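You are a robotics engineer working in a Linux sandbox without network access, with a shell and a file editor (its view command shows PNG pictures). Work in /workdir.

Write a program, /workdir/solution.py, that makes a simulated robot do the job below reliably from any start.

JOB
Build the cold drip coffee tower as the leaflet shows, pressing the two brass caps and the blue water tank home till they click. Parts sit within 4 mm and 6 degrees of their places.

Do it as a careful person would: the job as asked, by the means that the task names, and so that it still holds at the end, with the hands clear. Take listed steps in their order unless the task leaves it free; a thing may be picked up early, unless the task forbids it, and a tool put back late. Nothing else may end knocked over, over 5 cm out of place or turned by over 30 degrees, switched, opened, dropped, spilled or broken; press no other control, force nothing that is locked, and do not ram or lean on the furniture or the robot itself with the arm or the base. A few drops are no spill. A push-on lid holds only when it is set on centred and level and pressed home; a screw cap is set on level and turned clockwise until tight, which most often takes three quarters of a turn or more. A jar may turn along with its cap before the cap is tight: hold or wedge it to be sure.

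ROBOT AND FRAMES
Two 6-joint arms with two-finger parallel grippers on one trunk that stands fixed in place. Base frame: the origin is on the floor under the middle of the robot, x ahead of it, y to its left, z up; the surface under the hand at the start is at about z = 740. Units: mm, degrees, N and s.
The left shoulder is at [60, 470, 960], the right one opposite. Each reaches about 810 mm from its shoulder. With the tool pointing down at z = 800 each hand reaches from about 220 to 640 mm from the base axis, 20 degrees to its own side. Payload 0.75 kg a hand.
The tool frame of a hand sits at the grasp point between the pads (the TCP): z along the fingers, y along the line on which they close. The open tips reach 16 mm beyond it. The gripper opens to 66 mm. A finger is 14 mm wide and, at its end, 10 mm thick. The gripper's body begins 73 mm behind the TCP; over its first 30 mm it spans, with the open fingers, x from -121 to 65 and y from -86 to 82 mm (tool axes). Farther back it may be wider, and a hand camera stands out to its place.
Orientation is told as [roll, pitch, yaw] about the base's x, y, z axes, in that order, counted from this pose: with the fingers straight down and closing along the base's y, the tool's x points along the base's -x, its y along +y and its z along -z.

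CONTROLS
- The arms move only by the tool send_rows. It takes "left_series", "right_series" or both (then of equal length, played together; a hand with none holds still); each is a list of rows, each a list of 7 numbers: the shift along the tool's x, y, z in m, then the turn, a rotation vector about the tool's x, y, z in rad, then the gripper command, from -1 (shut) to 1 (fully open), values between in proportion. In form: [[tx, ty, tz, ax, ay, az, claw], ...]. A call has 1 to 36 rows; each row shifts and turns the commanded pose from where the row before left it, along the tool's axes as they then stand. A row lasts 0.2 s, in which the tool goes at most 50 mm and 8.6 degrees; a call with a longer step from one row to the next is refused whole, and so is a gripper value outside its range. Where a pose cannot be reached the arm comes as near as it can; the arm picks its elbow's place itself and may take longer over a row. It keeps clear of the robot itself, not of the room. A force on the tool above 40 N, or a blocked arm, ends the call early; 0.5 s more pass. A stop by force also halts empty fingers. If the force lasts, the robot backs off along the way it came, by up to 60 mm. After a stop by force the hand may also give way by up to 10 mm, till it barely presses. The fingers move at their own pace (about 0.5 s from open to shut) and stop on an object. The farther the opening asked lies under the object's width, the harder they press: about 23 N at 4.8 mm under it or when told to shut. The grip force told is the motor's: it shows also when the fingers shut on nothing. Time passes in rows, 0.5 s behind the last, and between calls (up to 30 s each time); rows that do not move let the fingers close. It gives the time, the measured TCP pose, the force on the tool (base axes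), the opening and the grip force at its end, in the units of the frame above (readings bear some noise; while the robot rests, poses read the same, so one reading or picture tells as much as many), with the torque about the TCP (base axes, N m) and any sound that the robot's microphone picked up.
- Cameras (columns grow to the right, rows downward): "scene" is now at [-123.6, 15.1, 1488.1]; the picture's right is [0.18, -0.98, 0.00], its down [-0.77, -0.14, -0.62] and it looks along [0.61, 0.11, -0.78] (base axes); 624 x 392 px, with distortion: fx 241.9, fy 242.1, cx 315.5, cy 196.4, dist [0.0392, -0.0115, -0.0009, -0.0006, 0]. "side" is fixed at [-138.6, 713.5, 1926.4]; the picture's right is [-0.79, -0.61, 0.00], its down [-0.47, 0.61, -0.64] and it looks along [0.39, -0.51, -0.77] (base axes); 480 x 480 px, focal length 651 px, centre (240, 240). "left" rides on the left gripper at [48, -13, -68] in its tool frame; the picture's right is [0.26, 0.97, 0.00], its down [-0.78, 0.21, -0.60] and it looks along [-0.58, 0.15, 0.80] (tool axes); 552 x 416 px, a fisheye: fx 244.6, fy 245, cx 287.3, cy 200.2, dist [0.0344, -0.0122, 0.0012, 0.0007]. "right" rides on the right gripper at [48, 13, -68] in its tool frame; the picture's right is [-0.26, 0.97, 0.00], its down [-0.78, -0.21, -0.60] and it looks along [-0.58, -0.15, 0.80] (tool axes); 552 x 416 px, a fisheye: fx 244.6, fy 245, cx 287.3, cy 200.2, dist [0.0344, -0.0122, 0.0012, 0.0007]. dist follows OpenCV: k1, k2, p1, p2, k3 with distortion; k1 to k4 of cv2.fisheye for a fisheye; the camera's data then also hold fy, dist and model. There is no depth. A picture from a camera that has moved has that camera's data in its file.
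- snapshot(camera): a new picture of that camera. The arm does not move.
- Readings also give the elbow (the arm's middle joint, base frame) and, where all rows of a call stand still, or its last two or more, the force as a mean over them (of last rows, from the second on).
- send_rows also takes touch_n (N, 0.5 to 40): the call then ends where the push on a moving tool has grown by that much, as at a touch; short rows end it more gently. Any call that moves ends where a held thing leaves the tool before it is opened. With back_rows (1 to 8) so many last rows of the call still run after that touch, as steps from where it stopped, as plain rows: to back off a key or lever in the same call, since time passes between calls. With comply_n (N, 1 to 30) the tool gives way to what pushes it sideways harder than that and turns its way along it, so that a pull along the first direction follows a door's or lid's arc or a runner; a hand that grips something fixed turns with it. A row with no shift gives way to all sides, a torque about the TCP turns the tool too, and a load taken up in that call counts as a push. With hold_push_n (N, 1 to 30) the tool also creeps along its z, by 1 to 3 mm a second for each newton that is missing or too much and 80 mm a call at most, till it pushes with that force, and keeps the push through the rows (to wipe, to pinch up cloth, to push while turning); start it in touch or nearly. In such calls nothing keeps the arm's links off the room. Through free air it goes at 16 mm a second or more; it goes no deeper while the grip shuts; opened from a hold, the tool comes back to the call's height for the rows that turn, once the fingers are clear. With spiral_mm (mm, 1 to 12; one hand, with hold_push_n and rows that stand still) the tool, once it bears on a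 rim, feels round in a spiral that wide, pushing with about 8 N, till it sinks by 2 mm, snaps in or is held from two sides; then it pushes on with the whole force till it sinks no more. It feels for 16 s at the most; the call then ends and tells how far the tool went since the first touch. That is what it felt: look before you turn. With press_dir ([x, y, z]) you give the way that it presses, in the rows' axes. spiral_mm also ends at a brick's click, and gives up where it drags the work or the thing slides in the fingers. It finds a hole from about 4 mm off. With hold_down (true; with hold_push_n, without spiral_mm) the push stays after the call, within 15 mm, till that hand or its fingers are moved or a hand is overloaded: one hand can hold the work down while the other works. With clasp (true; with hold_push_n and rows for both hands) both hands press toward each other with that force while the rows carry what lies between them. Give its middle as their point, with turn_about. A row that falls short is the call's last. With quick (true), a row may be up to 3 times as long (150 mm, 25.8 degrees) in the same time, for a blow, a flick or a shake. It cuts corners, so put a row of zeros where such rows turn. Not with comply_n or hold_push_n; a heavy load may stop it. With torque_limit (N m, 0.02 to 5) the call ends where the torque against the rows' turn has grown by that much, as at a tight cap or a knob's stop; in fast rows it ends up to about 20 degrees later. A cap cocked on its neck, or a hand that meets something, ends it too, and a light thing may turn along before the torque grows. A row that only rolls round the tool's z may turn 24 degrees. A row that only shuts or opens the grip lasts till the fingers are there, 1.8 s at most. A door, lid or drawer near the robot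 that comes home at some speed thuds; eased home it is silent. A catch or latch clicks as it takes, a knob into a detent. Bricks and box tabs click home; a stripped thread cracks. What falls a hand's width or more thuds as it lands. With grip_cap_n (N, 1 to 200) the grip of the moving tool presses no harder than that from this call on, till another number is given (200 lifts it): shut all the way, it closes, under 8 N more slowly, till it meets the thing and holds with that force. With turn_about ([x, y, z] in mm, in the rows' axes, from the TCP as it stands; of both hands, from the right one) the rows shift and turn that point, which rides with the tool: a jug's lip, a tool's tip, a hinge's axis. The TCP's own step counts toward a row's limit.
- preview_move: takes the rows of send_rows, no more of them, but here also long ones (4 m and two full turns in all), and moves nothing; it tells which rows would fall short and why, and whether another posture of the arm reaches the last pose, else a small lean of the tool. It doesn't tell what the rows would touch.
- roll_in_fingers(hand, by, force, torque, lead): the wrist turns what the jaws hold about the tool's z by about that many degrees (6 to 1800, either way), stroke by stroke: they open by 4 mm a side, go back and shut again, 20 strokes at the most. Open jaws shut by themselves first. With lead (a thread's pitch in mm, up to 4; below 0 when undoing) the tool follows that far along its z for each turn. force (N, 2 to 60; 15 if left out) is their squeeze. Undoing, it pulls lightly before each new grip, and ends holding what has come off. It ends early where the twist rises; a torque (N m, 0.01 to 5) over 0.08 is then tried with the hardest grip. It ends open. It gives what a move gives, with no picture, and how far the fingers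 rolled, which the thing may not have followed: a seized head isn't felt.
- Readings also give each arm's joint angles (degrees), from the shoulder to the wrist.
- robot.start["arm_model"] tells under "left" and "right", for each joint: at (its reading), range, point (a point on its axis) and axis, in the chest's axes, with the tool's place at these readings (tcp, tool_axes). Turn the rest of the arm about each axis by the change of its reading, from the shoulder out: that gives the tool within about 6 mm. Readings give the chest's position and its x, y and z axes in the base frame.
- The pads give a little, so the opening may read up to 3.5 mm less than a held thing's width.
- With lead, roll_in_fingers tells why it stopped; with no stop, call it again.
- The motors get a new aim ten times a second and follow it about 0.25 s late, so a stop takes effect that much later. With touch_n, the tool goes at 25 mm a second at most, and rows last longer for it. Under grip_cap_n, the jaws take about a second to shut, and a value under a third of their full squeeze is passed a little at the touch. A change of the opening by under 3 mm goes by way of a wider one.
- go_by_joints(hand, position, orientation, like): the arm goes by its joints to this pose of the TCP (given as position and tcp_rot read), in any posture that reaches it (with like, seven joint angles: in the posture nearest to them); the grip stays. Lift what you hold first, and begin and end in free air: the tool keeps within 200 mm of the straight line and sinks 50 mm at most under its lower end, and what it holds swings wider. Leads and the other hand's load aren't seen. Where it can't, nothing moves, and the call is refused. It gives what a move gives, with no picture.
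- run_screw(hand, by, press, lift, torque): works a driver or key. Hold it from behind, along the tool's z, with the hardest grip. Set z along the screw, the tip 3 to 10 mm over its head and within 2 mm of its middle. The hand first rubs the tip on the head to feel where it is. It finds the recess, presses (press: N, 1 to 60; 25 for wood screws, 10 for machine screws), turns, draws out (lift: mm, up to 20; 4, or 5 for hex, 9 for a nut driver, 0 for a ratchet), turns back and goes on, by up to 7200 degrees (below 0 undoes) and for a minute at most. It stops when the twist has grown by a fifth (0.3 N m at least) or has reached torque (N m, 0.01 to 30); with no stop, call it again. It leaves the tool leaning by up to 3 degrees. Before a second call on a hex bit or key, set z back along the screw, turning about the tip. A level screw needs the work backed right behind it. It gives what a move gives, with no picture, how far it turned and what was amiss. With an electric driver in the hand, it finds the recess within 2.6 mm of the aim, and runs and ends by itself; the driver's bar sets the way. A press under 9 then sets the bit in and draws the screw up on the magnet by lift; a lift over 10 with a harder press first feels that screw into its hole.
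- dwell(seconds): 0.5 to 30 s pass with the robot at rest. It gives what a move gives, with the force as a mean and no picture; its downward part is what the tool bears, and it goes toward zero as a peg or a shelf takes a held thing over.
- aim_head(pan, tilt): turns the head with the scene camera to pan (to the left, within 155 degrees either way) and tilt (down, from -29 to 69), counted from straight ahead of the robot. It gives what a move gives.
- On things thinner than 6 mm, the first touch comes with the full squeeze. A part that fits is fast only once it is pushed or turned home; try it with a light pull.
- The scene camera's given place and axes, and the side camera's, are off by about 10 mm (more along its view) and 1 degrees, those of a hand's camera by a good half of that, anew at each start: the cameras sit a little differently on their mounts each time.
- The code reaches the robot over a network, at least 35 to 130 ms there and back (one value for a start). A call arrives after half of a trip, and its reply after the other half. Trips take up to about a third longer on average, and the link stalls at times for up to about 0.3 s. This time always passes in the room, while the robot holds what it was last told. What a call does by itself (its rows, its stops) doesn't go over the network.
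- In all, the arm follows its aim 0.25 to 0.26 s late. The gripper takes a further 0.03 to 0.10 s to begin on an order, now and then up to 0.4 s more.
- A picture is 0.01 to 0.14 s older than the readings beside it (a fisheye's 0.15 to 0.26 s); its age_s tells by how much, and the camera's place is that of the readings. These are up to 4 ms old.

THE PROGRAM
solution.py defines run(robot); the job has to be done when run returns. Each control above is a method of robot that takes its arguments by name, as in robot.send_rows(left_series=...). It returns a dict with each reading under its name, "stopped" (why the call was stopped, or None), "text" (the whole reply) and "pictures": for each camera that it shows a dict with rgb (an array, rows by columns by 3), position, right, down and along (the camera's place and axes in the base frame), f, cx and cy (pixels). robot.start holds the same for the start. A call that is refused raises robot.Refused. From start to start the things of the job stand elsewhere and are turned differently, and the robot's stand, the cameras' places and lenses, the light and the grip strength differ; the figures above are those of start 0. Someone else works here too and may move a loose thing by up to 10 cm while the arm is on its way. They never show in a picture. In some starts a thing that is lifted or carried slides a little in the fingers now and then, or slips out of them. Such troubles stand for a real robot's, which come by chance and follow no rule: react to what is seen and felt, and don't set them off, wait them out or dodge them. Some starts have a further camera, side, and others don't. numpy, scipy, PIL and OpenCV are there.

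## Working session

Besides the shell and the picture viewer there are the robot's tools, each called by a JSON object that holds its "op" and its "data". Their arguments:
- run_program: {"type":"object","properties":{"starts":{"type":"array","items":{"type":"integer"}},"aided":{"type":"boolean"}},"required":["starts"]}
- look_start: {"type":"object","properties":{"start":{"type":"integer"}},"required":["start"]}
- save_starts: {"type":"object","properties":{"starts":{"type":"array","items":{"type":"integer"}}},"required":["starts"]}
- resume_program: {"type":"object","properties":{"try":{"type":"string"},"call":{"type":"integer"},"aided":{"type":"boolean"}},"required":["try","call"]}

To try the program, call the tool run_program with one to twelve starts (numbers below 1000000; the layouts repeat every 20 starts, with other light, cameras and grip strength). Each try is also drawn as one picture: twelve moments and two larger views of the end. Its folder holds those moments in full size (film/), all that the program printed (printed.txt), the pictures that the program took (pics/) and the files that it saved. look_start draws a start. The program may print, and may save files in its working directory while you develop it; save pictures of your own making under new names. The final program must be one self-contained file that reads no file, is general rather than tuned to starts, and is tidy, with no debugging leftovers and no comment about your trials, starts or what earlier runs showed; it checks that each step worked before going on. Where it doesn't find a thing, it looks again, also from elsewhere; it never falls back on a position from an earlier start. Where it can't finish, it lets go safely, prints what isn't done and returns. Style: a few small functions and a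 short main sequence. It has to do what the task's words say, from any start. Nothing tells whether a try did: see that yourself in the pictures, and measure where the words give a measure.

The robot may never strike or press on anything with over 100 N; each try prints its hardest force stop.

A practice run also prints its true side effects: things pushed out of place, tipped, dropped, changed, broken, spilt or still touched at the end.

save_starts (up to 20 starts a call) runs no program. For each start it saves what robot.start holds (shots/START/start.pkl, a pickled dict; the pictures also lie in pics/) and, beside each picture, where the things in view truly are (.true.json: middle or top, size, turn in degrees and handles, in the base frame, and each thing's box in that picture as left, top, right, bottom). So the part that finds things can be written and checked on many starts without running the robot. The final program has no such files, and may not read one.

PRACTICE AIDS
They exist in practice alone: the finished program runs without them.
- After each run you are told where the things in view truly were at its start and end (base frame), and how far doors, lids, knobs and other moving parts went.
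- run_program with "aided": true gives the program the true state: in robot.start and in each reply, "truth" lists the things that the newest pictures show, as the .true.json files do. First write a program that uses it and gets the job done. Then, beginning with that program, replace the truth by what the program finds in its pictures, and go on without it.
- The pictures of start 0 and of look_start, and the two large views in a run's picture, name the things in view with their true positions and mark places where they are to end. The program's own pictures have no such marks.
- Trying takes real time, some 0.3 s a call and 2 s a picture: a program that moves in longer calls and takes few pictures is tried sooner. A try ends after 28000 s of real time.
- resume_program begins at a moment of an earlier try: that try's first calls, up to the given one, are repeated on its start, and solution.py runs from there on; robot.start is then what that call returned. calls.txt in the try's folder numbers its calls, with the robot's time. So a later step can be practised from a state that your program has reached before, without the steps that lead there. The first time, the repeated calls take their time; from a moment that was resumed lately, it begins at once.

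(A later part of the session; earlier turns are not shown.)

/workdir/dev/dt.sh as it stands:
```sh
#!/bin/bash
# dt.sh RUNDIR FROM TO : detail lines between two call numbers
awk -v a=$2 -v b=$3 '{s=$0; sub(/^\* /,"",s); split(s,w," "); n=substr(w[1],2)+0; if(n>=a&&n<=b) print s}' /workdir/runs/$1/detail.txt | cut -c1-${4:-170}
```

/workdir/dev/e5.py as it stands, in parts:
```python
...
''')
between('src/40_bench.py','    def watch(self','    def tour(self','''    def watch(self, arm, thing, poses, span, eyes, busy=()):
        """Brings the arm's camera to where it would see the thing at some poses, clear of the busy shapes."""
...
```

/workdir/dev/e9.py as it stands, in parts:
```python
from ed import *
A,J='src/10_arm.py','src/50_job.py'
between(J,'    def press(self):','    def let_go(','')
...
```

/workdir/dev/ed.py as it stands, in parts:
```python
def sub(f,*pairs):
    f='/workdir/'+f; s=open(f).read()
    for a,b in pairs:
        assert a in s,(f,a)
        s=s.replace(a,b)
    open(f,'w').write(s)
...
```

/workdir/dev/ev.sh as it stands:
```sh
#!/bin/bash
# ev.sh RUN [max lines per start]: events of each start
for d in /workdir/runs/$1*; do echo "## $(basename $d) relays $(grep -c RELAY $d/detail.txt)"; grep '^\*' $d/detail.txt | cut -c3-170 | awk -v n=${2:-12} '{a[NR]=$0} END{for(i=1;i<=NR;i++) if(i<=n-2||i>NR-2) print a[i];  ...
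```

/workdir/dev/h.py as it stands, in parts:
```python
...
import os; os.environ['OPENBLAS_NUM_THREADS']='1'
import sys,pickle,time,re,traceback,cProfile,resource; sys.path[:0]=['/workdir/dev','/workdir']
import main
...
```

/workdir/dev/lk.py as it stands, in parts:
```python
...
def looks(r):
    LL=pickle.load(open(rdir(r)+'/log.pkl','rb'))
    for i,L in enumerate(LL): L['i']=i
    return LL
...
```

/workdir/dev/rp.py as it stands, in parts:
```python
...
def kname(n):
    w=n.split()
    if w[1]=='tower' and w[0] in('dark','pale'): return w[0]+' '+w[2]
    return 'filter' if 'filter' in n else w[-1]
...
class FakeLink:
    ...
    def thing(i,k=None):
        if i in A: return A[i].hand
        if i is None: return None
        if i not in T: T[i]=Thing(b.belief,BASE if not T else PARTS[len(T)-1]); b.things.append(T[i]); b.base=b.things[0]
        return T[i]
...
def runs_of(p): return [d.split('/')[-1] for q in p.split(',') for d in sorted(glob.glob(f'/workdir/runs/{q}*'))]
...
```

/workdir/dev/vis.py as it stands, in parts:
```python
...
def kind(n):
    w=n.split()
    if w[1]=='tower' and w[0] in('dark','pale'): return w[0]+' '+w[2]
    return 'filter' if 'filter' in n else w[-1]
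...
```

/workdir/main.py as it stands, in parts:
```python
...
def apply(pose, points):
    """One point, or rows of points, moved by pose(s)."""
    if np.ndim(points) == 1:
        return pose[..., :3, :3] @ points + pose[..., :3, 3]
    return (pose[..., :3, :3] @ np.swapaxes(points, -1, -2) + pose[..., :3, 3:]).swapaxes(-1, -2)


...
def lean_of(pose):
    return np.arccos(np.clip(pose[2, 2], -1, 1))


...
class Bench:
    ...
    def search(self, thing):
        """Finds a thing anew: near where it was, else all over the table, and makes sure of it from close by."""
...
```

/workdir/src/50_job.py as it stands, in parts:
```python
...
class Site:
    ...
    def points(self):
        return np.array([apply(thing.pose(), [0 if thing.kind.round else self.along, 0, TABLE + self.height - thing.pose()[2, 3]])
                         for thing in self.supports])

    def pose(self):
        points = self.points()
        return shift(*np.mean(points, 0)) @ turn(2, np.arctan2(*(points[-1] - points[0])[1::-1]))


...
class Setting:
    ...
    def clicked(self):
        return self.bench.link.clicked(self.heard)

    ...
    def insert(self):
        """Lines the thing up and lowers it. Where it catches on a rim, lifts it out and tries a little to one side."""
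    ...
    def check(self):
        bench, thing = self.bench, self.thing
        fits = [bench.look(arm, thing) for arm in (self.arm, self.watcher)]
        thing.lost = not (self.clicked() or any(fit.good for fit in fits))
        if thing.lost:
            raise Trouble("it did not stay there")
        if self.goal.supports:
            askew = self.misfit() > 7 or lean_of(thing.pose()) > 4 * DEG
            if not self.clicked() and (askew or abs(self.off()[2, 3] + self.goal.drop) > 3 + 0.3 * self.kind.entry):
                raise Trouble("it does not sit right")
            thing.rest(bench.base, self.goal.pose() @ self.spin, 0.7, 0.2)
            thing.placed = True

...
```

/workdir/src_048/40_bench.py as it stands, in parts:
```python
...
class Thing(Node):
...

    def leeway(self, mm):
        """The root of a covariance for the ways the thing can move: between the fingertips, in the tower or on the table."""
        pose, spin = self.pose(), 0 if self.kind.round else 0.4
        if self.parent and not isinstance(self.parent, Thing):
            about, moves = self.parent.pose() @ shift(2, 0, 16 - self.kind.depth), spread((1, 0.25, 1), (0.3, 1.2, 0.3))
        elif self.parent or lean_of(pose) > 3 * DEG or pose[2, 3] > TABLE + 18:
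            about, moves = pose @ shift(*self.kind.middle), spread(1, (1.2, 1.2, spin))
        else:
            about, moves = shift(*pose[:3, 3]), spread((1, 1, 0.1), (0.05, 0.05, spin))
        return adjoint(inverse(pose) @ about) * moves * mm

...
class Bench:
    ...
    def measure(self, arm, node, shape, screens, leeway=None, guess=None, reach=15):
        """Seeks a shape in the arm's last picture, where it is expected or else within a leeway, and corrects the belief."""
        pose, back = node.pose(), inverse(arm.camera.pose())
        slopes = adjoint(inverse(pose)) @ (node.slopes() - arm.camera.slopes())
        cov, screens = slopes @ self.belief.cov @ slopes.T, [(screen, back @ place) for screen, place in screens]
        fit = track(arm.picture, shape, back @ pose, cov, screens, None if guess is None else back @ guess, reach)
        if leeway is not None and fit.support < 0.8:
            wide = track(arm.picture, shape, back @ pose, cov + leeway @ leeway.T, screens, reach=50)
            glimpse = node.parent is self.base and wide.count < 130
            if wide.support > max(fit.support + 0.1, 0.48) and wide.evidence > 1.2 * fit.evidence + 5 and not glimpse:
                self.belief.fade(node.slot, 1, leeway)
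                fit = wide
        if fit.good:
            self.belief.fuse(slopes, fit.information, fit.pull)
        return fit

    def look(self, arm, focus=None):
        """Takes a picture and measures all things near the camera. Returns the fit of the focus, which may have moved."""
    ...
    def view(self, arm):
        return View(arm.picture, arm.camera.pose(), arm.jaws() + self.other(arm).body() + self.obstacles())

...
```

```bash
cd /workdir; dev/ev.sh 049 2>/dev/null | cut -c1-190 | head -90; grep -h "take tank" runs/049*/detail.txt; grep -c "snap" runs/049*/detail.txt
```

```text
## 049_start384 relays 3
c83 found tank e[-5.2 -0.4 1.1] lean 90.2/90 foot -12
c91 found beaker e[-1.4 2.2 0.] lean 0.0/0 foot 0
c693 END looks 269 t1193.7 wall 1188 cpu 71 mem 535
## 049_start400 relays 0
c82 found nozzle e[8.6 6.4 -0.3] lean 50.8/50 foot -14
c90 found tank e[7.5 3.1 1.4] lean 88.7/90 foot -6
c590 END looks 223 t1066.4 wall 1111 cpu 61 mem 496
## 049_start404 relays 7
c83 found tank e[-4.4 0.7 1.1] lean 89.8/90 foot -12
c150 L61 check r j0.2/0.0 beaker 0.49/297 d39.5/5.9 e[-9.8 -8.1 -36.2] lean 6.0/0 foot 20 off [14.3 3.8 -36.1] mis 19.8
c150 PRINT beaker: it does not sit right
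c157 MOVED beaker [453. -146. 795.] -> [453. -134. 800.] tilt 18
c163 MOVED beaker [452. -131. 801.] -> [461. -144. 802.] tilt 40
c165 MOVED beaker [461. -144. 802.] -> [460. -148. 801.] tilt 45
c168 MOVED beaker [460. -148. 801.] -> [449. -133. 795.] tilt 73
c171 MOVED beaker [449. -133. 795.] -> [448. -145. 807.] tilt 74
c175 MOVED beaker [448. -142. 809.] -> [445. -140. 812.] tilt 73
c179 MOVED beaker [445. -140. 813.] -> [444. -139. 817.] tilt 74
...
c930 found lid e[-2. -0. 0.] lean 0.0/0 foot 0
c964 END looks 357 t1772.9 wall 1662 cpu 118 mem 520
## 049_start406 relays 0
c81 found tank e[-3.1 0.7 1.1] lean 90.1/90 foot -12
c150 found beaker e[-0.1 -0.3 0.] lean 0.0/0 foot 0
c662 END looks 257 t1231.8 wall 1212 cpu 70 mem 580
## 049_start418 relays 1
c82 found cap e[0.9 -0.7 0.] lean 0.0/0 foot 0
c92 found tank e[1.6 -0.2 1.5] lean 39.8/39 foot -16
c100 found filter e[4.6 0.4 0.] lean 0.0/0 foot 0
c622 END looks 237 t1175.2 wall 1142 cpu 64 mem 535
## 049_start420 relays 0
c81 found nozzle e[6. 2.4 -0.2] lean 51.2/50 foot -14
c89 found tank e[5.3 3.1 2.] lean 86.5/90 foot -6
c672 END looks 239 t1165.5 wall 1176 cpu 63 mem 468
## 049_start424 relays 3
c82 found tank e[-3.9 0.6 1.3] lean 89.1/90 foot -12
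c680 END looks 255 t1176.0 wall 1219 cpu 71 mem 557
## 049_start426 relays 0
c82 found tank e[-5.2 -0.8 1.4] lean 88.7/90 foot -12
c606 END looks 227 t1057.0 wall 1082 cpu 58 mem 461
c621 take tank right cost 9.2 at [313.2 -460.5 769.1] lean 90 hand tilt 2/88
c524 take tank right cost 5.3 at [312.7 -377.8 768.4] lean 87 hand tilt 4/83
c873 take tank right cost 9.0 at [314. -460.1 768.9] lean 89 hand tilt 1/88
c591 take tank right cost 7.1 at [300.7 -338.4 769.9] lean 88 hand tilt 2/86
c460 take tank right cost 1.2 RELAY at [349.3 -365.7 746.7] lean 39 hand tilt 7/32
c556 take tank right cost 0.1 at [329. 122.1 740.6] lean 0 hand tilt 26/26
c600 take tank right cost 5.3 at [310. -380.4 767.5] lean 87 hand tilt 4/83
c613 take tank right cost 9.1 at [313.9 -459.3 769.1] lean 90 hand tilt 2/88
c539 take tank right cost 7.7 at [298.7 -341.7 769.6] lean 88 hand tilt 2/86
runs/049_start384/detail.txt:3
runs/049_start400/detail.txt:3
runs/049_start404/detail.txt:3
runs/049_start406/detail.txt:3
runs/049_start418/detail.txt:3
runs/049_start420/detail.txt:3
runs/049_start424/detail.txt:3
runs/049_start426/detail.txt:3
```

```bash
cd /workdir; dev/dt.sh 049_start404 130 215 200 | head -70; echo; grep '^\*' runs/049_start404/detail.txt | sed -n '12,80p' | cut -c1-160
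```

```text
c135 L54 change_view l j1.9/0.3 beaker 0.62/674 d1.9/0.5 e[-2.8 0.7 1.9] lean 0.1/1 foot 50 off [3.2 1. 31.9] mis 3.3 op 54.9 F[-7. 8. 1.]
c136 L55 change_view r j2.3/0.7 beaker 0.35/350 d0.1/0.0 e[-2.9 0.6 1.9] lean 0.1/1 foot 50 off [3.2 0.9 31.9] mis 3.3
c140 L56 line_up l j0.1/0.0 beaker 0.62/720 d0.3/0.2 e[-2.5 0.3 1.5] lean 0.4/1 foot 29 off [-0. -0.3 11.5] mis 0.3 op 54.9 F[-8. 13. 2.]
c141 L57 line_up r j0.3/0.1 beaker 0.37/333 d0.2/0.1 e[-2.4 1.2 1.5] lean 0.3/1 foot 29 off [-0.1 -0.1 11.5] mis 0.1
c143 L58 enter l j0.2/0.0 beaker 0.62/663 d0.0/0.1 e[-2.4 0.5 1.2] lean 0.3/1 foot 21 off [0.6 1.6 3.2] mis 1.7 op 54.9 F[-4. 7. 5.]
c145 L59 seat l j0.2/0.0 beaker 0.60/648 d0.6/0.5 e[-1.7 -0.1 1.6] lean 0.3/1 foot 22 off [0.4 2.5 3.6] mis 2.5 op 54.9 F[-6. 11. 6.]
c149 L60 check l j0.7/0.0 beaker 0.74/490 d1.6/0.2 e[-2.3 0.2 0.8] lean 0.3/0 foot 20 off [0.2 1.2 0.8] mis 1.3
c150 L61 check r j0.2/0.0 beaker 0.49/297 d39.5/5.9 e[-9.8 -8.1 -36.2] lean 6.0/0 foot 20 off [14.3 3.8 -36.1] mis 19.8
c150 PRINT beaker: it does not sit right
c152 take beaker right cost 5.0 at [439.8 -155.3 723.9] lean 6 hand tilt 2/5
c157 MOVED beaker [453. -146. 795.] -> [453. -134. 800.] tilt 18
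c157 L62 come_over r j0.6/0.1 beaker 0.72/326 d5.4/2.6 e[-9. -15.9 -43.] lean 3.5/18 foot 15 rel [4.5 -9.5 63.1] [2.1 -0.6 0.7]
c159 L63 come_over r j0.2/0.1 beaker 0.71/353 d0.9/1.5 e[-8.2 -18.3 -44.2] lean 2.2/22 foot 14 rel [10.8 -12.2 61.7] [2. 1.1 0.4]
c161 L64 come_over r j0.3/0.0 beaker 0.81/344 d2.8/0.8 e[-11.3 -17.5 -44.9] lean 2.0/24 foot 13 rel [14.3 -10.7 61.] [1.7 2. 0.1]
c163 MOVED beaker [452. -131. 801.] -> [461. -144. 802.] tilt 40
c163 L65 come_over r j0.2/0.1 beaker 0.80/365 d1.4/0.9 e[-20.9 -5.5 -47.] lean 1.4/40 foot 12 rel [3.2 -0.3 50.1] [-0.8 -0.3 0.3]
c165 MOVED beaker [461. -144. 802.] -> [460. -148. 801.] tilt 45
c165 L66 come_over r j0.2/0.0 beaker 0.78/360 d0.9/0.5 e[-19.8 -2.1 -46.7] lean 1.7/45 foot 13 rel [1.9 4.1 47.4] [-1. 0.1 -0.5]
c168 MOVED beaker [460. -148. 801.] -> [449. -133. 795.] tilt 73
c168 L67 grip r j0.5/0.0 beaker 0.60/430 d1.5/0.3 e[-8.6 -16.6 -42.] lean 1.4/73 foot 12 rel [6.6 -1.2 21.5] [0.2 1.4 -0.7]
c171 MOVED beaker [449. -133. 795.] -> [448. -145. 807.] tilt 74
c171 L68 come_over r j0.6/0.0 beaker 0.78/350 d1.3/0.2 e[-7.6 -5.5 -55.] lean 1.4/74 foot 23 rel [-0.8 5.3 35.2] [-0.4 -1.2 -0.1]
c173 L69 come_over r j0.2/0.0 beaker 0.75/381 d0.4/0.3 e[-7.2 -8.3 -57.2] lean 1.6/73 foot 26 rel [1. 3.8 37.9] [0.1 -0.5 -0.1]
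c175 MOVED beaker [448. -142. 809.] -> [445. -140. 812.] tilt 73
c175 L70 come_over r j0.1/0.0 beaker 0.75/351 d0.5/0.2 e[-4.7 -10. -60.2] lean 1.6/73 foot 28 rel [-0.1 0.5 40.1] [0.3 -0.6 -0.1]
c177 L71 come_over r j0.1/0.0 beaker 0.72/380 d0.3/0.2 e[-4.5 -10. -61.2] lean 1.5/74 foot 30 rel [-0. 1. 41.4] [-0. -0.7 0.1]
c179 MOVED beaker [445. -140. 813.] -> [444. -139. 817.] tilt 74
c179 L72 come_over r j0.1/0.0 beaker 0.74/353 d0.5/0.2 e[-3.7 -10.9 -65.] lean 1.6/74 foot 33 rel [0.8 -0.5 44.5] [-0.2 0.1 0.]
c181 MOVED beaker [444. -139. 817.] -> [449. -136. 795.] tilt 73
c181 L73 grip r j0.7/0.1 beaker 0.74/344 d3.8/0.6 e[-8.2 -13.2 -46.6] lean 1.7/73 foot 11 rel [7.7 0.2 24.9] [-0.5 2.2 -0.2]
c184 MOVED beaker [449. -136. 795.] -> [445. -139. 812.] tilt 72
c184 L74 come_over r j0.5/0.0 beaker 0.74/340 d1.7/0.5 e[-4.1 -10.3 -62.] lean 2.0/72 foot 26 rel [3.5 -0.5 40.6] [0.2 0.3 0.1]
c186 L75 come_over r j0.1/0.0 beaker 0.72/362 d0.9/0.3 e[-3.1 -10.4 -64.1] lean 1.8/73 foot 29 rel [2.4 -0.4 42.7] [-0.1 -0.6 -0.]
c188 L76 come_over r j0.1/0.0 beaker 0.73/357 d0.6/0.2 e[-2.2 -8.7 -65.6] lean 1.6/73 foot 31 rel [1.1 0.2 44.] [0.2 -0.3 0.2]
c190 MOVED beaker [443. -141. 817.] -> [447. -138. 796.] tilt 73
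c190 L77 grip r j0.4/0.0 beaker 0.63/366 d1.6/0.1 e[-6.1 -11.5 -46.2] lean 1.7/73 foot 9 rel [7.2 0.7 23.4] [-0.2 1.8 -0.4]
c192 PRINT beaker: the hand did not come down on it
c194 search beaker
c196 MOVED beaker [447. -138. 796.] -> [433. -298. 823.] tilt 79
c196 L78 close_views r j1.1/0.2 base:0.59 delf:0.92 pelf:0.93
c199 MOVED beaker [433. -298. 823.] -> [320. -133. 860.] tilt 76
c199 L79 close_views r j2.0/0.3 base:0.44 delf:-0.06 nzle:0.80 ccap:0.52 tank:0.37 fter:0.51
c202 MOVED beaker [320. -133. 860.] -> [321. -463. 1042.] tilt 72
c202 L80 close_views l j1.9/0.3 base:0.83 ccap:0.71
c202 find beaker 0.32 [546.6 -259.8 773.1] tilt 99 views 3
c205 MOVED beaker [321. -463. 1042.] -> [469. -135. 844.] tilt 79
c205 L81 close_views r j1.8/0.4 base:0.90 delf:0.23 pelf:0.42 nzle:0.86 ccap:0.51 tank:0.39
c208 MOVED beaker [469. -135. 844.] -> [451. -339. 878.] tilt 75
c208 L82 close_views r j1.4/0.1 base:0.84 delf:0.87 pelf:0.82
c211 MOVED beaker [451. -339. 878.] -> [322. -464. 1047.] tilt 72
c211 L83 close_views l j1.8/0.3 base:0.90 delf:0.75 pelf:0.85
c211 find beaker 0.21 [633.1 -13.2 773.7] tilt 100 views 6
c213 L84 tour l j3.0/0.1 base:0.89 dost:0.78 dost:0.84 post:0.84 post:0.68 llid:0.82 ccap:0.87 fnel:0.80 fter:0.78
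c215 L85 tour l j1.4/0.1 post:0.65 dish:0.98 llid:0.79 ccap:0.74 fnel:0.76 fter:0.65

* c184 MOVED beaker [449. -136. 795.] -> [445. -139. 812.] tilt 72
* c190 MOVED beaker [443. -141. 817.] -> [447. -138. 796.] tilt 73
* c192 PRINT beaker: the hand did not come down on it
* c196 MOVED beaker [447. -138. 796.] -> [433. -298. 823.] tilt 79
* c199 MOVED beaker [433. -298. 823.] -> [320. -133. 860.] tilt 76
* c202 MOVED beaker [320. -133. 860.] -> [321. -463. 1042.] tilt 72
* c205 MOVED beaker [321. -463. 1042.] -> [469. -135. 844.] tilt 79
* c208 MOVED beaker [469. -135. 844.] -> [451. -339. 878.] tilt 75
* c211 MOVED beaker [451. -339. 878.] -> [322. -464. 1047.] tilt 72
* c230 MOVED beaker [322. -464. 1049.] -> [426. -55. 966.] tilt 71
* c232 MOVED beaker [426. -55. 966.] -> [297. -122. 966.] tilt 72
* c234 MOVED beaker [297. -122. 966.] -> [317. -124. 950.] tilt 77
* c236 MOVED beaker [317. -124. 950.] -> [448. -245. 965.] tilt 72
* c238 MOVED beaker [448. -245. 965.] -> [541. -84. 967.] tilt 73
* c240 MOVED beaker [541. -84. 967.] -> [562. -290. 978.] tilt 71
* c242 MOVED beaker [562. -290. 978.] -> [483. -431. 965.] tilt 71
* c244 MOVED beaker [483. -431. 965.] -> [320. -394. 966.] tilt 71
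* c247 MOVED beaker [320. -394. 966.] -> [324. -463. 1046.] tilt 71
* c252 MOVED beaker [324. -463. 1047.] -> [539. 62. 768.] tilt 89
* c252 found beaker e[-122.1 90.4 7.] lean 180.0/89 foot -7
* c257 MOVED beaker [539. 62. 768.] -> [569. 38. 768.] tilt 90
* c257 L103 come_over l j1.6/0.2 beaker 0.75/257 d43.5/6.0 e[-152.1 117. -35.8] lean 174.0/90 foot -3 rel [-69.9 -3.2 58.6] [-2.8 -4.1 -3.5]
* c257 PRINT beaker: it is not where it was
* c264 L104 come_over l j1.1/0.1 beaker 0.55/306 d14.6/24.2 e[-155.6 131.3 -48.7] lean 161.3/90 foot -3 rel [34.7 -0.3 50.] [-5.3 -23.1 5.2]
* c264 PRINT beaker: it is not where it was
* c282 MOVED lid [421. 159. 753.] -> [422. 161. 799.] tilt 1
* c287 MOVED lid [422. 161. 799.] -> [526. -12. 813.] tilt 79
* c292 MOVED lid [526. -12. 813.] -> [530. -66. 753.] tilt 0
* c308 found beaker e[-1.2 -0.4 1.8] lean 93.0/90 foot -7
* c909 PRINT lid: it is not where it was
* c930 found lid e[-2. -0. 0.] lean 0.0/0 foot 0
* c964 END looks 357 t1772.9 wall 1662 cpu 118 mem 520
```

```bash
cd /workdir; cat src/20_picture.py
```

```text
# ---------------------------------------------------------------- pictures

class Picture:
    """A hand camera's fisheye picture, with its edges. Pixels and directions in it are complex numbers."""

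    def __init__(self, data):
        angles = np.linspace(0.01, 1.3, 40)
        radii, flat = angles * np.polyval([*data["dist"][::-1], 1], angles ** 2), np.tan(angles / 2)
        self.lens = np.float32(np.polyfit(flat ** 2, radii / flat, 4))
        self.f, self.fy, self.centre = float(data["f"]), float(data["fy"]), complex(data["cx"], data["cy"])
        self.rgb, self.grains = data["rgb"], {}

    @lru_cache(2)
    def tones(self):
        """Brightness and two colour contrasts, and the light that an edge's steepness is told against."""
        tones = cv2.GaussianBlur(np.float32(self.rgb), (0, 0), 0.7) @ np.float32([[0.33, 0.8, -0.4], [0.34, 0, 0.8], [0.33, -0.8, -0.4]])
        return tones, cv2.GaussianBlur(tones[..., 0], (0, 0), 2) + 25

    def grain(self, blur=0):
        """For each pixel, the normal of the edge there with its angle doubled, up to 127 long."""
        if blur and blur not in self.grains:
            self.grains[blur] = np.int8(cv2.GaussianBlur(np.float32(self.grain()), (0, 0), blur).round())
        elif blur not in self.grains:
            tones, light = self.tones()
            doubled = (cv2.Sobel(tones, -1, 1, 0) + 1j * cv2.Sobel(tones, -1, 0, 1)) ** 2 @ np.complex64([1 / 64] * 3)
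            self.grains[0] = np.int8(pairs(127 * doubled / (abs(doubled) + (0.02 * light) ** 2)).round())
        return self.grains[blur]

    def project(self, points):
        """Pixels for points in the camera's axes."""
        x, y, z = np.moveaxis(points, -1, 0)
        far = np.sqrt(x * x + y * y + z * z) + 1e-4
        scale = np.polyval(self.lens, np.minimum((far - z) / (far + z), 0.6)) / (far + z)
        return x * scale * self.f + 1j * (y * scale * self.fy) + self.centre

    def shows(self, pixels):
        height, width, _ = self.rgb.shape
        return (abs(pixels - self.centre) < 265) & (abs(pixels.real - width / 2) < width / 2 - 5) & (abs(pixels.imag - height / 2) < height / 2 - 5)

    def lines(self, points, ways):
        """Pixels for points on lines, and the lines' normals there."""
        pixels = self.project(points)
        along = self.project(points + 0.2 * ways) - pixels
        return pixels, along * (1j / (abs(along) + 1e-9))

    def support(self, pixels, normals, blur=0):
        """From -1 to 1: whether an edge with such a normal passes each pixel."""
        grain, doubled = pick(self.grain(blur), pixels), normals * normals / 127
        return grain[..., 0] * doubled.real + grain[..., 1] * doubled.imag

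    def nearest_edges(self, pixels, normals, reach):
        """How far along each normal the best edge lies, and how clear it is (0 to 1)."""
        (tones, light), offsets = self.tones(), np.arange(-reach - 2, reach + 2.1, 0.5)
        tones = sum(pick(tones, pixels[:, None] + (offsets + 1j * k) * normals[:, None], cv2.INTER_LINEAR) for k in (-1.2, 0, 1.2))
        steep = norm(tones[:, 4:] - tones[:, :-4], axis=-1) / 6 / pick(light, pixels)[:, None]
        before, at, after, offsets = steep[:, :-2], steep[:, 1:-1], steep[:, 2:], offsets[3:-3]
        peaks = at * ((at > before) & (at >= after))
        best = np.arange(len(pixels)), np.argmax(peaks / (peaks + 0.05) * np.exp(-0.8 * (offsets / reach) ** 2), 1)
        between = (before - after)[best] / np.minimum((before - 2 * at + after)[best], -1e-9)
        return offsets[best[1]] + np.clip(between, -1, 1) / 4, peaks[best] ** 2 / (peaks[best] ** 2 + 0.015 ** 2)


def pairs(numbers):
    return np.ascontiguousarray(numbers, np.complex64)[..., None].view(np.float32)


def pick(image, pixels, how=cv2.INTER_NEAREST):
    values = cv2.remap(image, pairs(np.atleast_2d(pixels)), None, how, borderMode=cv2.BORDER_REPLICATE)
    return values.reshape(pixels.shape + image.shape[2:])


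def hidden(points, eye, shape, grow):
    """Which points the shape hides from eye, all in its own axes."""
    rays, to, covered = points - eye, shape.balls[:, :3] - eye, np.zeros(len(points), bool)
    near = (to ** 2).sum(1) - np.maximum(rays @ to.T, 0) ** 2 / (rays ** 2).sum(1, keepdims=True) < (shape.balls[:, 3] + 3) ** 2
    for k in np.flatnonzero(near.any(0)):
        covered[near[:, k]] |= shape.hulls[k].hides(points[near[:, k]], eye, grow)
    return covered


def visible_outline(picture, shape, pose, screens):
    """The shape's outline, less what it and the screens hide. Poses are told from the camera."""
    eye = inverse(pose)[:3, 3]
    points, ways = shape.outline(eye, 3 * norm(shape.balls[:, :3] - eye, axis=1).mean() / picture.f)
    keep = picture.shows(picture.project(apply(pose, points))) & ~hidden(points, eye, shape, -0.2)
    for screen, place in screens if keep.any() else ():
        back = inverse(place)
        keep[keep] = ~hidden(apply(back @ pose, points[keep]), back[:3, 3], screen, 1.0)
    return points[keep], ways[keep]


def pixel_slopes(picture, pose, points):
    """How the points' pixels move with each of the six twists of the pose."""
    moved = picture.project(apply(pose @ SMALL_TWISTS, points))
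    return (moved[:6] - moved[6]).T / 1e-4


@dataclass
class Fit:
    """A shape's pose as fitted in a picture, how much of its outline bears it out, and what that tells."""
    pose: np.ndarray = None
    support: float = 0.0
    count: int = 0
    information: np.ndarray = None
    pull: np.ndarray = None

    @property
    def good(self):
        return self.support > 0.35 and self.count > 20

    @property
    def evidence(self):
        return (self.support - 0.2) * self.count


def roughly_align(picture, shape, pose, cov, screens, reach):
    """Tries many poses within cov, up to some pixels away. Returns the one best borne out by edges, and its outline."""
    while True:
        outline = visible_outline(picture, shape, pose, screens)
        if len(outline[0]) < 12:
            return pose, outline
        some = RANDOM.permutation(len(outline[0]))[:160]
        points, ways = outline[0][some], outline[1][some]
        pixels, normals = picture.lines(apply(pose, points), ways @ pose[:3, :3].T)
        slopes = pixel_slopes(picture, pose, points)
        leash = (slopes.conj().T @ slopes).real / len(points) / reach ** 2
        near = cov @ inverse(np.eye(6) + leash @ cov)
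        sizes, axes = np.linalg.eigh((near + near.T) / 2)
        root = axes * np.sqrt(np.maximum(sizes, 0))
        swings = np.sqrt(np.maximum(np.linalg.eigvalsh(root.T @ leash @ root), 0)) * reach
        if swings.max() < 0.6:
            return pose, outline
        blur = int(np.clip(round(swings.max() / 4), 0, 4))
        draws = np.float32(RANDOM.normal(size=(int(min(np.prod(1 + 2.5 * swings / (1 + blur)) * 8, 5000)), 6))) * 1.3
        draws[0] = 0
        scores = picture.support(np.complex64(pixels) + draws @ np.complex64(slopes @ root).T, np.complex64(normals), blur).mean(1)
        best = np.argmax(scores * np.exp(-0.01 * (draws ** 2).sum(1)))
        pose, reach = pose @ twist(root @ draws[best]), min(reach, swings.max()) / 2.5


def outline_bias(pose, points):
    """Covariance of the error that blur and an inexact shape leave in a fitted pose, however many points are used."""
    middle = points.mean(0)
    ray, size = middle - inverse(pose)[:3, 3], norm(points - middle, axis=1).mean()
    blur = 0.1 + 0.001 * norm(ray)
    root = np.c_[adjoint(shift(*middle)) * spread(blur, 3 * blur / size / DEG), np.r_[ray * 2 * blur / size, 0, 0, 0]]
    return root @ root.T


def track(picture, shape, expected, cov, screens, guess=None, reach=12):
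    """Fits a shape's outline to the picture's edges, near a pose that is expected with covariance cov."""
    pose, (points, ways) = roughly_align(picture, shape, expected if guess is None else guess, cov, screens, reach)
    if len(points) < 12:
        return Fit(pose)
    for band in (3, 2.5, 2, 1.5):
        pixels, normals = picture.lines(apply(pose, points), ways @ pose[:3, :3].T)
        offsets, clarity = picture.nearest_edges(pixels, normals, band)
        slopes = (pixel_slopes(picture, pose, points) * normals.conj()[:, None]).real
        step = untwist(inverse(expected) @ pose)
        offsets = offsets + slopes @ step
        variance = 0.4 ** 2 + (0.25 * picture.f / norm(apply(pose, points), axis=1)) ** 2
        for _ in range(4):
            weights = clarity / (1 + ((offsets - slopes @ step) / (0.4 * band)) ** 2)
            trust = weights / variance / (1 + weights.sum() / 30)
            information, pull = slopes.T @ (trust[:, None] * slopes), slopes.T @ (trust * offsets)
            step = cov @ np.linalg.solve(np.eye(6) + information @ cov, pull)
        pose = expected @ twist(step)
    pixels, normals = picture.lines(apply(pose, points), ways @ pose[:3, :3].T)
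    discount = inverse(np.eye(6) + information @ outline_bias(pose, points))
    return Fit(pose, picture.support(pixels, normals).mean(), len(points), discount @ information, discount @ pull)
```

```bash
cd /workdir; grep -E "check . .* lid" runs/046_start335/detail.txt | cut -c1-170; cat > /tmp/c.py <<'EOF'
import re,glob,collections,numpy as np
D=collections.defaultdict(list)
for f in glob.glob('/workdir/runs/04[2679]_start*/detail.txt'):
    L=[l for l in open(f) if re.search(r'L\d+ check',l)]
    for a,b in zip(L[::2],L[1::2]):
        g=[re.search(r'/[\d.]+ ([a-z ]+) (-?[\d.]+)/(\d+) d([\d.]+)/([\d.]+)',x).groups() for x in(a,b)]
        D[g[0][0]].append([float(x) for x in g[0][1:]+g[1][1:]]+[f.split('/')[-2]])
for k,v in D.items():
    A=np.array([x[:8] for x in v]); m=np.maximum(A[:,0],A[:,4])
    print(f'{k:11} n{len(v)} first',np.percentile(A[:,0],[0,10,50]).round(2),'second',np.percentile(A[:,4],[0,10,50]).round(2),'max',np.percentile(m,[0,10,50]).round(2))
    for x in v:
        if max(x[2],x[6])>5 or max(x[3],x[7])>3: print('     ',x)
EOF
python3 /tmp/c.py
```

```text
c684 L269 check l j0.6/0.1 lid 0.59/278 d1.6/0.5 e[5.7 -0.7 -3.3] lean 2.2/8 foot 279 off [-3. -2.4 0.7] mis 5.1 op 39.4 F[-9. 14. -6.]
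c685 L270 check r j0.3/0.0 lid 0.56/191 d2.0/0.4 e[4.5 0.5 -2.] lean 2.6/8 foot 279 off [-1.5 -1.7 2.] mis 3.9
beaker      n44 first [0.52 0.63 0.72] second [0.2  0.27 0.4 ] max [0.55 0.63 0.72]
      [0.74, 490.0, 1.6, 0.2, 0.49, 297.0, 39.5, 5.9, '049_start404']
dark post   n101 first [0.62 0.72 0.78] second [0.56 0.65 0.76] max [0.72 0.74 0.8 ]
dark shelf  n43 first [0.75 0.82 0.86] second [0.63 0.67 0.78] max [0.81 0.83 0.87]
funnel      n44 first [0.56 0.58 0.72] second [0.41 0.47 0.63] max [0.56 0.62 0.73]
      [0.61, 274.0, 0.6, 0.3, 0.65, 91.0, 16.1, 0.7, '047_start357']
filter      n50 first [0.58 0.69 0.74] second [0.41 0.48 0.63] max [0.61 0.69 0.75]
dish        n49 first [0.49 0.74 0.86] second [0.26 0.56 0.69] max [0.61 0.75 0.86]
pale post   n97 first [0.58 0.7  0.79] second [0.46 0.53 0.62] max [0.58 0.7  0.79]
pale shelf  n42 first [0.87 0.9  0.92] second [0.6  0.71 0.81] max [0.87 0.9  0.92]
cap         n86 first [0.61 0.72 0.8 ] second [0.2  0.36 0.46] max [0.61 0.72 0.8 ]
      [0.71, 102.0, 0.6, 0.0, 0.73, 80.0, 1.8, 40.5, '047_start350']
      [0.67, 124.0, 0.7, 0.1, 0.56, 76.0, 2.7, 3.9, '047_start347']
      [0.75, 111.0, 0.5, 0.1, 0.72, 45.0, 14.9, 36.6, '047_start334']
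nozzle      n43 first [0.7  0.75 0.85] second [0.51 0.64 0.72] max [0.74 0.83 0.86]
tank        n44 first [0.58 0.61 0.7 ] second [0.36 0.46 0.58] max [0.58 0.62 0.7 ]
      [0.6, 456.0, 0.2, 0.3, 0.56, 396.0, 5.4, 7.6, '049_start424']
lid         n44 first [0.59 0.71 0.78] second [0.54 0.61 0.67] max [0.59 0.71 0.78]
```

```bash
cd /workdir/dev; export OPENBLAS_NUM_THREADS=1; cat > /tmp/e4.py <<'EOF'
import sys; sys.path.insert(0,'/workdir/dev')
from ed import *
sub('src/40_bench.py',("""            glimpse = node.parent is self.base and wide.count < 130
            if wide.support > max(fit.support + 0.1, 0.48) and wide.evidence > 1.2 * fit.evidence + 5 and not glimpse:
""","""            better = wide.support > max(fit.support + 0.1, 0.48) and wide.evidence > 1.2 * fit.evidence + 5
            if better and node.may_be_at(arm.camera.pose() @ wide.pose, wide.count):
"""),
("""    def leeway(self, mm):
""","""    @property
    def in_hand(self):
        return self.parent is not None and not isinstance(self.parent, Thing)

    def may_be_at(self, pose, points):
        \"\"\"Whether to believe a fit of so many points. Only a held thing can sink; one in the tower must be well in view.\"\"\"
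        before, after = apply(np.array([self.pose(), pose]), self.kind.corners)[..., 2].min(1)
        return self.in_hand or (after > before - 8 and (self.parent is None or points >= 130))

    def leeway(self, mm):
"""),
("        if self.parent and not isinstance(self.parent, Thing):\n","        if self.in_hand:\n"))
sub('src/50_job.py',("""        fits = [bench.look(arm, thing) for arm in (self.arm, self.watcher)]
        thing.lost = not (self.clicked() or any(fit.good for fit in fits))
""","""        near = bench.look(self.arm, thing)
        far = bench.look(self.watcher, thing if near.support < 0.65 else None)
        thing.lost = not (self.clicked() or near.good or far.good)
"""))
EOF
python3 /tmp/e4.py; cd ..; python3 build.py; cat dev/rp.py; dev/dt.sh 049_start404 252 330 170 | head -50
```

```text
"passive replay of a run's events with the present estimator"
from lk import *
import time
def kname(n):
    w=n.split()
    if w[1]=='tower' and w[0] in('dark','pale'): return w[0]+' '+w[2]
    return 'filter' if 'filter' in n else w[-1]
def cam_of(d):
    c=shift(*d['position']); c[:3,:3]=Rotation.from_matrix(np.c_[d['right'],d['down'],d['along']]).as_matrix(); return c
class FakeLink:
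    def __init__(s,start): s.start=start; s.arms=[]; s.model=start['arm_model']; s.pic=None
    def call(s,c,**k): return s.start
    def picture(s,h): return Picture(s.pic or s.start['pictures'][h])
def err(th,truth):
    c=apply(th.pose(),[0,0,th.kind.height/2]); T=[t for t in truth if kname(t['name'])==th.kind.name]
    if not T: return None,None
    t=min(T,key=lambda t:norm(t['centre']-c)); return c-t['centre'],t
def replay(r,on_look,stop=None):
    E=pickle.load(open(rdir(r)+'/events.pkl','rb')); LL=looks(r); main.Link=lambda robot:FakeLink(E['start']); b=Bench(None); A={a.name:a for a in b.arms}; T={}
    mount={h:inverse(A[h].tool(A[h].read))@cam_of(E['start']['pictures'][h]) for h in A}; old=int(r[:3])<=23
    def thing(i,k=None):
        if i in A: return A[i].hand
        if i is None: return None
        if i not in T: T[i]=Thing(b.belief,BASE if not T else PARTS[len(T)-1]); b.things.append(T[i]); b.base=b.things[0]
        return T[i]
    for e in E['ev']:
        k=e[0]
        if k=='note': a=A[e[1]]; a.ways=e[3]; a.command=e[4]; a.grip=e[5]; a.note(e[2]); a.last=e[2]
        elif k=='look':
            _,h,f,n,st=e; a=A[h]; d=b.link.pic=data(r,n)
            if stop and n>=stop: break
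            for i,_,lost,placed in st: t=thing(i); t.lost,t.placed=lost,placed
            before=(a.camera.pose(),thing(f).pose() if f else None); fit=b.look(a,thing(f)); on_look(b,a,thing(f),fit,LL[n],before)
        elif k=='measure':
            if e[3] is not None: a=A[e[1]]; b.measure(a,thing(e[2]),BASE.shape,a.jaws(),guess=a.camera.pose()@e[3],reach=3)
        elif k in('waver','shake','loosen'): getattr(thing(e[1]),k)(e[2])
        elif k=='grasp': thing(e[1]).grasp(A[e[2]])
        elif k=='lay': thing(e[1]).lay(shift(*(b.base.pose()-e[3])[:2,3],0)@e[2])
        elif k=='put': thing(e[1]).put(thing(e[2]),e[3])
        elif k=='rest':
            _,i,p,pose,mm,was,base=e; t=thing(i)
            if mm>1: new=t.pose(); new[2,3]=pose[2,3]
            else:
                step=[s for s in STEPS if s[0] is t.kind and abs(s[3]-(inverse(base)@pose)[0,3])<30][0]; new=Site(b,*step).pose(); new=new@turn(2,0 if t.kind.round else np.pi*(new[:3,0]@pose[:3,0]<0))
            t.rest(thing(p),new,mm)
    return b
def stats(r,verbose=False,stop=None):
    rows=[]
    def on(b,a,f,fit,L,before):
        if f is None: return
        e,t=err(f,L['truth'])
        if e is None: return
        held=f.parent is not None and not isinstance(f.parent,Thing); own=f.parent is a.hand; ref=np.zeros(3)
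        near=held and norm((f.pose()-b.base.pose())[:2,3])<80
        if near or f.parent is b.base:
            S=[x for x in b.things if x.placed and x is not f and x.kind is [s[2] for s in STEPS if s[0] is f.kind][0]]; S=sorted(S,key=lambda x:norm((x.pose()-f.pose())[:2,3]))[:1 if f.kind.round else 2]
            es=[err(x,L['truth'])[0] for x in S]
            if es and all(x is not None for x in es): ref=np.mean(es,0)*[1,1,0]
            else: return
        j=untwist(inverse(before[0])@a.camera.pose())
        rows.append(dict(r=r,i=L['i'],kind=f.kind.name,mode='own' if own and near else 'watch' if near else 'check' if f.parent is b.base else 'held' if own else 'loose',e=e-ref,sup=fit.support,count=fit.count,lean=lean_of(f.pose())/DEG,tilt=t['tilt'],j=j,d=norm((f.pose()-before[1])[:3,3])))
        if verbose and verbose[0]<=L['i']<=verbose[1]: x=rows[-1]; print(x['i'],x['mode'],a.name[0],x['kind'],f"{fit.support:.2f}/{fit.count} e{x['e']} lean {x['lean']:.1f}/{t['tilt']} j{norm(j[:3]):.1f}/{norm(j[3:])/DEG:.1f} d{x['d']:.1f} foot {t['foot_top_z'][0]-740:.0f}")
    replay(r,on,stop); return rows
def report(rows):
    for m in('own','watch','check'):
        R=[x for x in rows if x['mode']==m]; e=np.array([x['e'] for x in R]); xy=norm(e[:,:2],axis=1)
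        print(f"{m} n{len(R)} xy med {np.median(xy):.2f} p90 {np.percentile(xy,90):.2f} | z mean {np.median(e[:,2]):.2f} p90 {np.percentile(abs(e[:,2]),90):.2f} max {abs(e[:,2]).max():.1f} | sup {np.mean([x['sup'] for x in R]):.3f} bad {np.mean([x['sup']<.35 for x in R]):.2f} lean p90 {np.percentile([abs(x['lean']-x['tilt']) for x in R],90):.2f}")
def runs_of(p): return [d.split('/')[-1] for q in p.split(',') for d in sorted(glob.glob(f'/workdir/runs/{q}*'))]
if __name__=='__main__':
    cv2.setNumThreads(1)
    if len(sys.argv)>2 and '=' not in sys.argv[2]: stats(sys.argv[1],(int(sys.argv[2]),int(sys.argv[3])),int(sys.argv[3])+1)
    else:
        for a in sys.argv[2:]: exec(a,main.__dict__)
        from multiprocessing import Pool
        rows=sum(Pool(2).map(stats,runs_of(sys.argv[1]),1),[]); report(rows); pickle.dump(rows,open('../v/rows.pkl','wb'))
c252 MOVED beaker [324. -463. 1047.] -> [539. 62. 768.] tilt 89
c252 L102 close_views r j0.6/0.1 post:0.96 post:0.97 dish:0.64 llid:0.79 ccap:0.86 fnel:0.65 fter:0.59
c252 find beaker 0.25 [416.9 152.4 775.] tilt 180 views 22
c252 found beaker e[-122.1 90.4 7.] lean 180.0/89 foot -7
c252 take beaker left cost 21.2 RELAY at [416.9 152.4 810.] lean 180 hand tilt 51/129
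c257 MOVED beaker [539. 62. 768.] -> [569. 38. 768.] tilt 90
c257 L103 come_over l j1.6/0.2 beaker 0.75/257 d43.5/6.0 e[-152.1 117. -35.8] lean 174.0/90 foot -3 rel [-69.9 -3.2 58.6] [-2.8 -4.1 -3.5]
c257 PRINT beaker: it is not where it was
c259 take beaker left cost 34.5 RELAY at [416.9 158.6 767.] lean 174 hand tilt 39/135
c264 L104 come_over l j1.1/0.1 beaker 0.55/306 d14.6/24.2 e[-155.6 131.3 -48.7] lean 161.3/90 foot -3 rel [34.7 -0.3 50.] [-5.3 -23.1 5.2]
c264 PRINT beaker: it is not where it was
c266 take beaker left cost 36.1 RELAY at [418.5 159.2 752.5] lean 161 hand tilt 8/153
c270 L105 come_over l j1.6/0.1 beaker 0.96/46 d2.4/1.5 e[-154.6 130.3 -47.4] lean 160.7/90 foot -3 rel [-5.9 -1.6 43.3] [-1.5 -0.6 -0.6]
c272 L106 come_over l j0.2/0.0 beaker 0.96/47 d0.8/0.9 e[-154.5 130. -46.8] lean 160.8/90 foot -3 rel [-6.8 -2.8 46.5] [-0.8 0.1 -0.1]
c274 L107 grip l j1.2/0.1 beaker 0.87/59 d2.4/2.4 e[-154.1 129. -49.6] lean 163.2/90 foot -3 rel [0.1 -0.2 4.7] [-0. 2.3 -0.3]
c277 L108 come_over l j0.6/0.1 beaker 0.95/52 d1.4/1.3 e[-154.3 128.5 -48.5] lean 164.3/90 foot -3 rel [-10.2 -2.6 43.4] [-0.2 1. -0.]
c279 L109 grip l j0.5/0.0 beaker 0.92/58 d0.9/2.0 e[-153.7 127.4 -49.7] lean 166.3/90 foot -3 rel [0. -0.2 2.5] [0. 2.3 -0.2]
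c282 MOVED lid [421. 159. 753.] -> [422. 161. 799.] tilt 1
c282 L110 take l j0.5/0.1 beaker 0.84/121 d1.1/1.9 e[-151.8 127.2 -4.6] lean 168.3/90 foot -3 rel [0.3 -0.2 2.5] [0.2 3.9 0.3] op 55.6 F[-0. 0. -6.]
c287 MOVED lid [422. 161. 799.] -> [526. -12. 813.] tilt 79
c287 L111 lay_down l j0.8/0.4 beaker 0.81/121 d1.0/1.8 e[-43.9 -82.8 42.8] lean 91.8/90 foot -3 op 55.6 F[-10. 7. 5.]
c292 MOVED lid [526. -12. 813.] -> [530. -66. 753.] tilt 0
c292 L112 lay_down l j0.5/0.0 beaker 0.28/421 d0.0/0.0 e[-49. -83.5 0.] lean 90.0/90 foot -7
c292 search beaker
c295 L113 close_views r j1.2/0.2 base:0.82 post:0.92 post:0.89 nzle:0.62 fter:0.69
c298 L114 close_views r j1.5/0.1 base:0.93 post:0.55 llid:0.00 ccap:0.79 fter:0.78
c301 L115 close_views l j1.3/0.4 base:0.83 post:0.66 fter:0.69
c301 find beaker 0.38 [572. 35.4 770.6] tilt 94 views 3
c303 L116 close_views l j1.5/0.3 base:0.87 dost:0.83 dost:0.98 post:0.92 post:0.68 fter:0.66
c305 L117 close_views l j1.6/0.5 base:0.86 post:0.50 post:0.35 llid:0.01 fnel:0.68 fter:0.53
c308 L118 close_views r j0.5/0.4 base:0.98 post:0.36 post:0.46 llid:0.00 fter:0.58
c308 find beaker 0.38 [572.8 35.6 769.8] tilt 93 views 6
c308 found beaker e[-1.2 -0.4 1.8] lean 93.0/90 foot -7
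c308 take beaker right cost 22.7 RELAY at [549.4 9.6 771.7] lean 93 hand tilt 39/132
c312 L119 come_over r j1.0/0.2 beaker 0.53/534 d6.4/4.2 e[1.3 2.8 -0.6] lean 88.9/90 foot -7 rel [28.8 0.2 40.3] [-0.4 -3.9 -0.5]
c314 L120 come_over r j0.8/0.1 beaker 0.58/557 d1.0/0.1 e[2. 3.4 -0.9] lean 88.8/90 foot -7 rel [32.3 -0.3 34.9] [0.1 0.4 -0.1]
c316 L121 grip r j0.3/0.1 beaker 0.82/386 d0.6/0.9 e[2.5 3.5 -1.1] lean 89.7/90 foot -7 rel [0.7 -0.4 1.5] [0.1 1. 0.]
c319 L122 take r j0.3/0.1 beaker 0.82/371 d1.2/0.3 e[2.9 3.5 -0.] lean 90.0/90 foot 40 rel [-0.5 0.3 0.7] [0.1 1.4 0.3] op 54.7 F[14. 12. -6.]
c323 L123 lay_down r j1.2/0.1 beaker 0.77/369 d1.2/0.1 e[4. 0.4 0.3] lean 89.9/90 foot 36 op 54.7 F[-3. -12. 3.]
c328 L124 lay_down r j0.3/0.1 beaker 0.47/552 d1.2/1.2 e[3.5 0.3 0.1] lean 91.0/90 foot -7
c328 take beaker left cost 2.8 at [296.5 59.9 768.7] lean 91 hand tilt 32/59
```

```bash
cd /workdir/dev; export OPENBLAS_NUM_THREADS=1; sed -i "s/getattr(thing(e\[1\]),k)(e\[2\])/getattr(thing(e[1]),k)(*e[2:])/; s/if mm>1: new/if mm[0]>1: new/; s/t.rest(thing(p),new,mm)/t.rest(thing(p),new,*mm)/" rp.py; (timeout 300 python3 rp.py 049_start404 58 61 2>&1 | tail -8) & (timeout 400 python3 rp.py 046_start335 266 270 2>&1 | tail -8); wait
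```

```text
58 own l beaker 0.62/661 e[-0.1  0.   1. ] lean 0.4/1 j0.0/0.0 d0.2 foot 21
59 own l beaker 0.60/648 e[ 0.4 -0.5  1.4] lean 0.4/1 j0.2/0.0 d0.8 foot 22
60 check l beaker 0.68/485 e[ 0.5 -0.5  0.4] lean 0.4/0 j0.5/0.0 d1.1 foot 20
61 check r beaker 0.28/397 e[ 0.5 -0.5  0.4] lean 0.4/0 j0.1/0.0 d0.0 foot 20
266 watch r lid 0.68/166 e[-0.1  1.3  0.1] lean 0.4/2 j0.2/0.0 d0.1 foot 293
267 own l lid 0.70/309 e[ 0.8 -0.2  0.1] lean 0.7/2 j0.3/0.0 d0.4 foot 281
268 own l lid 0.69/318 e[-0.5  0.7  0.4] lean 1.5/2 j0.2/0.0 d0.5 foot 279
269 check l lid 0.73/275 e[ 2.2 -1.7 -3. ] lean 2.5/8 j0.6/0.1 d2.0 foot 279
270 check r lid 0.61/191 e[ 0.8 -0.3 -1.5] lean 3.0/8 j0.3/0.1 d2.3 foot 279
```

```bash
cd /workdir/dev; export OPENBLAS_NUM_THREADS=1; cat > /tmp/l.py <<'EOF'
import sys; sys.path[:0]=['/workdir/dev','/workdir']
from rp import *
for r in runs_of('046,047,049'):
    L=looks(r); idx=[i for i,l in enumerate(L) if l['fn']=='check' and l['focus'] is not None and l['things'][l['focus']][0]=='lid']
    if not idx: continue
    out=[]
    for i in (idx[-2]-2,idx[-2]-1,idx[-1]):
        l=L[i]; T={kname(t['name']):t for t in l['truth']}; P={t[0]:t[1] for t in l['things']}
        if 'lid' not in T or 'tank' not in T: continue
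        tk=T['tank']; d=np.subtract(T['lid']['centre'],tk['centre'])[:2]; e=(P['lid'][:3,3]-apply(P['tank'],[0,0,65]))[:2]
        out.append(f"{l['fn'][:5]} true {norm(d):.1f}/{T['lid']['tilt']} est {norm(e):.1f}/{lean_of(P['lid'])/DEG:.1f}")
    print(r,' | '.join(out))
EOF
python3 /tmp/l.py
```

```text
046_start320 enter true 0.0/0 est 0.6/0.3 | seat true 0.0/0 est 0.7/0.8 | check true 1.0/0 est 1.3/0.3
046_start321 enter true 1.0/1 est 1.0/0.3 | seat true 1.0/1 est 0.9/0.4 | check true 1.0/0 est 0.9/0.3
046_start322 enter true 1.0/1 est 1.0/0.5 | seat true 1.0/1 est 1.3/1.2 | check true 0.0/0 est 0.8/0.8
046_start323 enter true 1.0/1 est 0.3/0.1 | seat true 0.0/0 est 0.3/0.0 | check true 0.0/0 est 0.8/0.1
046_start324 enter true 0.0/0 est 0.4/0.3 | seat true 0.0/0 est 0.9/0.3 | check true 0.0/0 est 0.6/0.3
046_start326 enter true 1.0/1 est 1.3/0.6 | seat true 1.0/1 est 2.1/0.9 | check true 1.4/0 est 1.1/0.8
046_start331 enter true 1.0/1 est 0.9/0.3 | seat true 1.0/0 est 1.0/0.7 | check true 1.0/0 est 0.9/0.4
046_start333 enter true 1.0/1 est 1.8/0.7 | seat true 1.0/1 est 1.9/0.9 | check true 1.0/0 est 1.6/0.5
046_start335 enter true 1.4/2 est 1.1/0.9 | seat true 1.4/2 est 1.2/1.6 | check true 1.0/8 est 2.3/2.6
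046_start338 enter true 1.0/1 est 1.1/0.3 | seat true 1.4/1 est 1.7/1.0 | check true 1.4/0 est 1.1/0.4
047_start325 enter true 1.0/0 est 1.2/0.2 | seat true 2.0/0 est 1.4/0.1 | check true 1.0/0 est 0.8/0.1
047_start334 enter true 1.4/1 est 0.6/0.7 | seat true 1.0/1 est 0.6/1.2 | check true 0.0/0 est 0.9/0.5
047_start335 enter true 1.0/1 est 0.6/0.6 | seat true 1.0/1 est 1.1/0.9 | check true 1.4/0 est 1.5/0.7
047_start340 enter true 1.4/0 est 1.3/0.2 | seat true 1.4/0 est 1.4/0.3 | check true 1.4/0 est 1.6/0.2
047_start344 enter true 1.0/1 est 0.3/0.3 | seat true 1.0/0 est 0.6/0.2 | check true 1.0/0 est 0.8/0.3
047_start346 enter true 1.0/1 est 1.4/0.8 | seat true 2.2/1 est 2.5/1.1 | check true 2.2/0 est 1.3/0.8
047_start347 enter true 0.0/0 est 0.9/0.2 | seat true 1.0/1 est 0.4/0.6 | check true 1.0/0 est 0.7/0.4
047_start349 enter true 1.4/0 est 0.8/0.2 | seat true 1.4/0 est 0.9/0.3 | check true 1.4/0 est 0.9/0.4
047_start350 enter true 1.0/0 est 0.4/0.5 | seat true 1.0/0 est 0.7/0.9 | check true 1.0/0 est 0.4/0.3
047_start352 enter true 0.0/1 est 0.1/0.4 | seat true 1.0/0 est 0.6/0.4 | check true 1.4/0 est 1.0/0.4
047_start357 enter true 1.4/1 est 0.5/0.5 | seat true 1.0/1 est 0.9/0.4 | check true 1.4/0 est 0.9/0.4
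047_start358 enter true 1.4/0 est 1.1/0.4 | seat true 1.0/0 est 1.1/0.6 | check true 1.4/0 est 1.1/0.6
049_start384 enter true 1.4/0 est 1.4/0.2 | seat true 1.0/0 est 1.7/0.2 | check true 1.4/0 est 1.0/0.2
049_start400 enter true 1.0/0 est 1.4/0.1 | seat true 1.4/1 est 1.4/0.4 | check true 1.0/0 est 1.4/0.1
049_start404 enter true 0.0/0 est 0.2/0.2 | seat true 1.0/0 est 0.6/0.6 | check true 1.4/0 est 0.5/0.3
049_start406 enter true 0.0/0 est 1.1/0.2 | seat true 1.4/0 est 1.3/0.5 | check true 1.4/0 est 1.3/0.4
049_start418 enter true 1.4/0 est 1.5/0.6 | seat true 1.0/0 est 1.3/0.8 | check true 1.0/0 est 1.5/0.6
049_start420 enter true 1.0/1 est 0.9/0.5 | seat true 1.0/1 est 1.8/1.3 | check true 1.0/0 est 1.4/0.8
049_start424 enter true 0.0/0 est 0.3/0.1 | seat true 1.0/0 est 0.6/0.2 | check true 1.0/0 est 0.9/0.1
049_start426 enter true 1.0/0 est 1.0/0.2 | seat true 0.0/0 est 1.1/0.3 | check true 0.0/0 est 1.4/0.2
```

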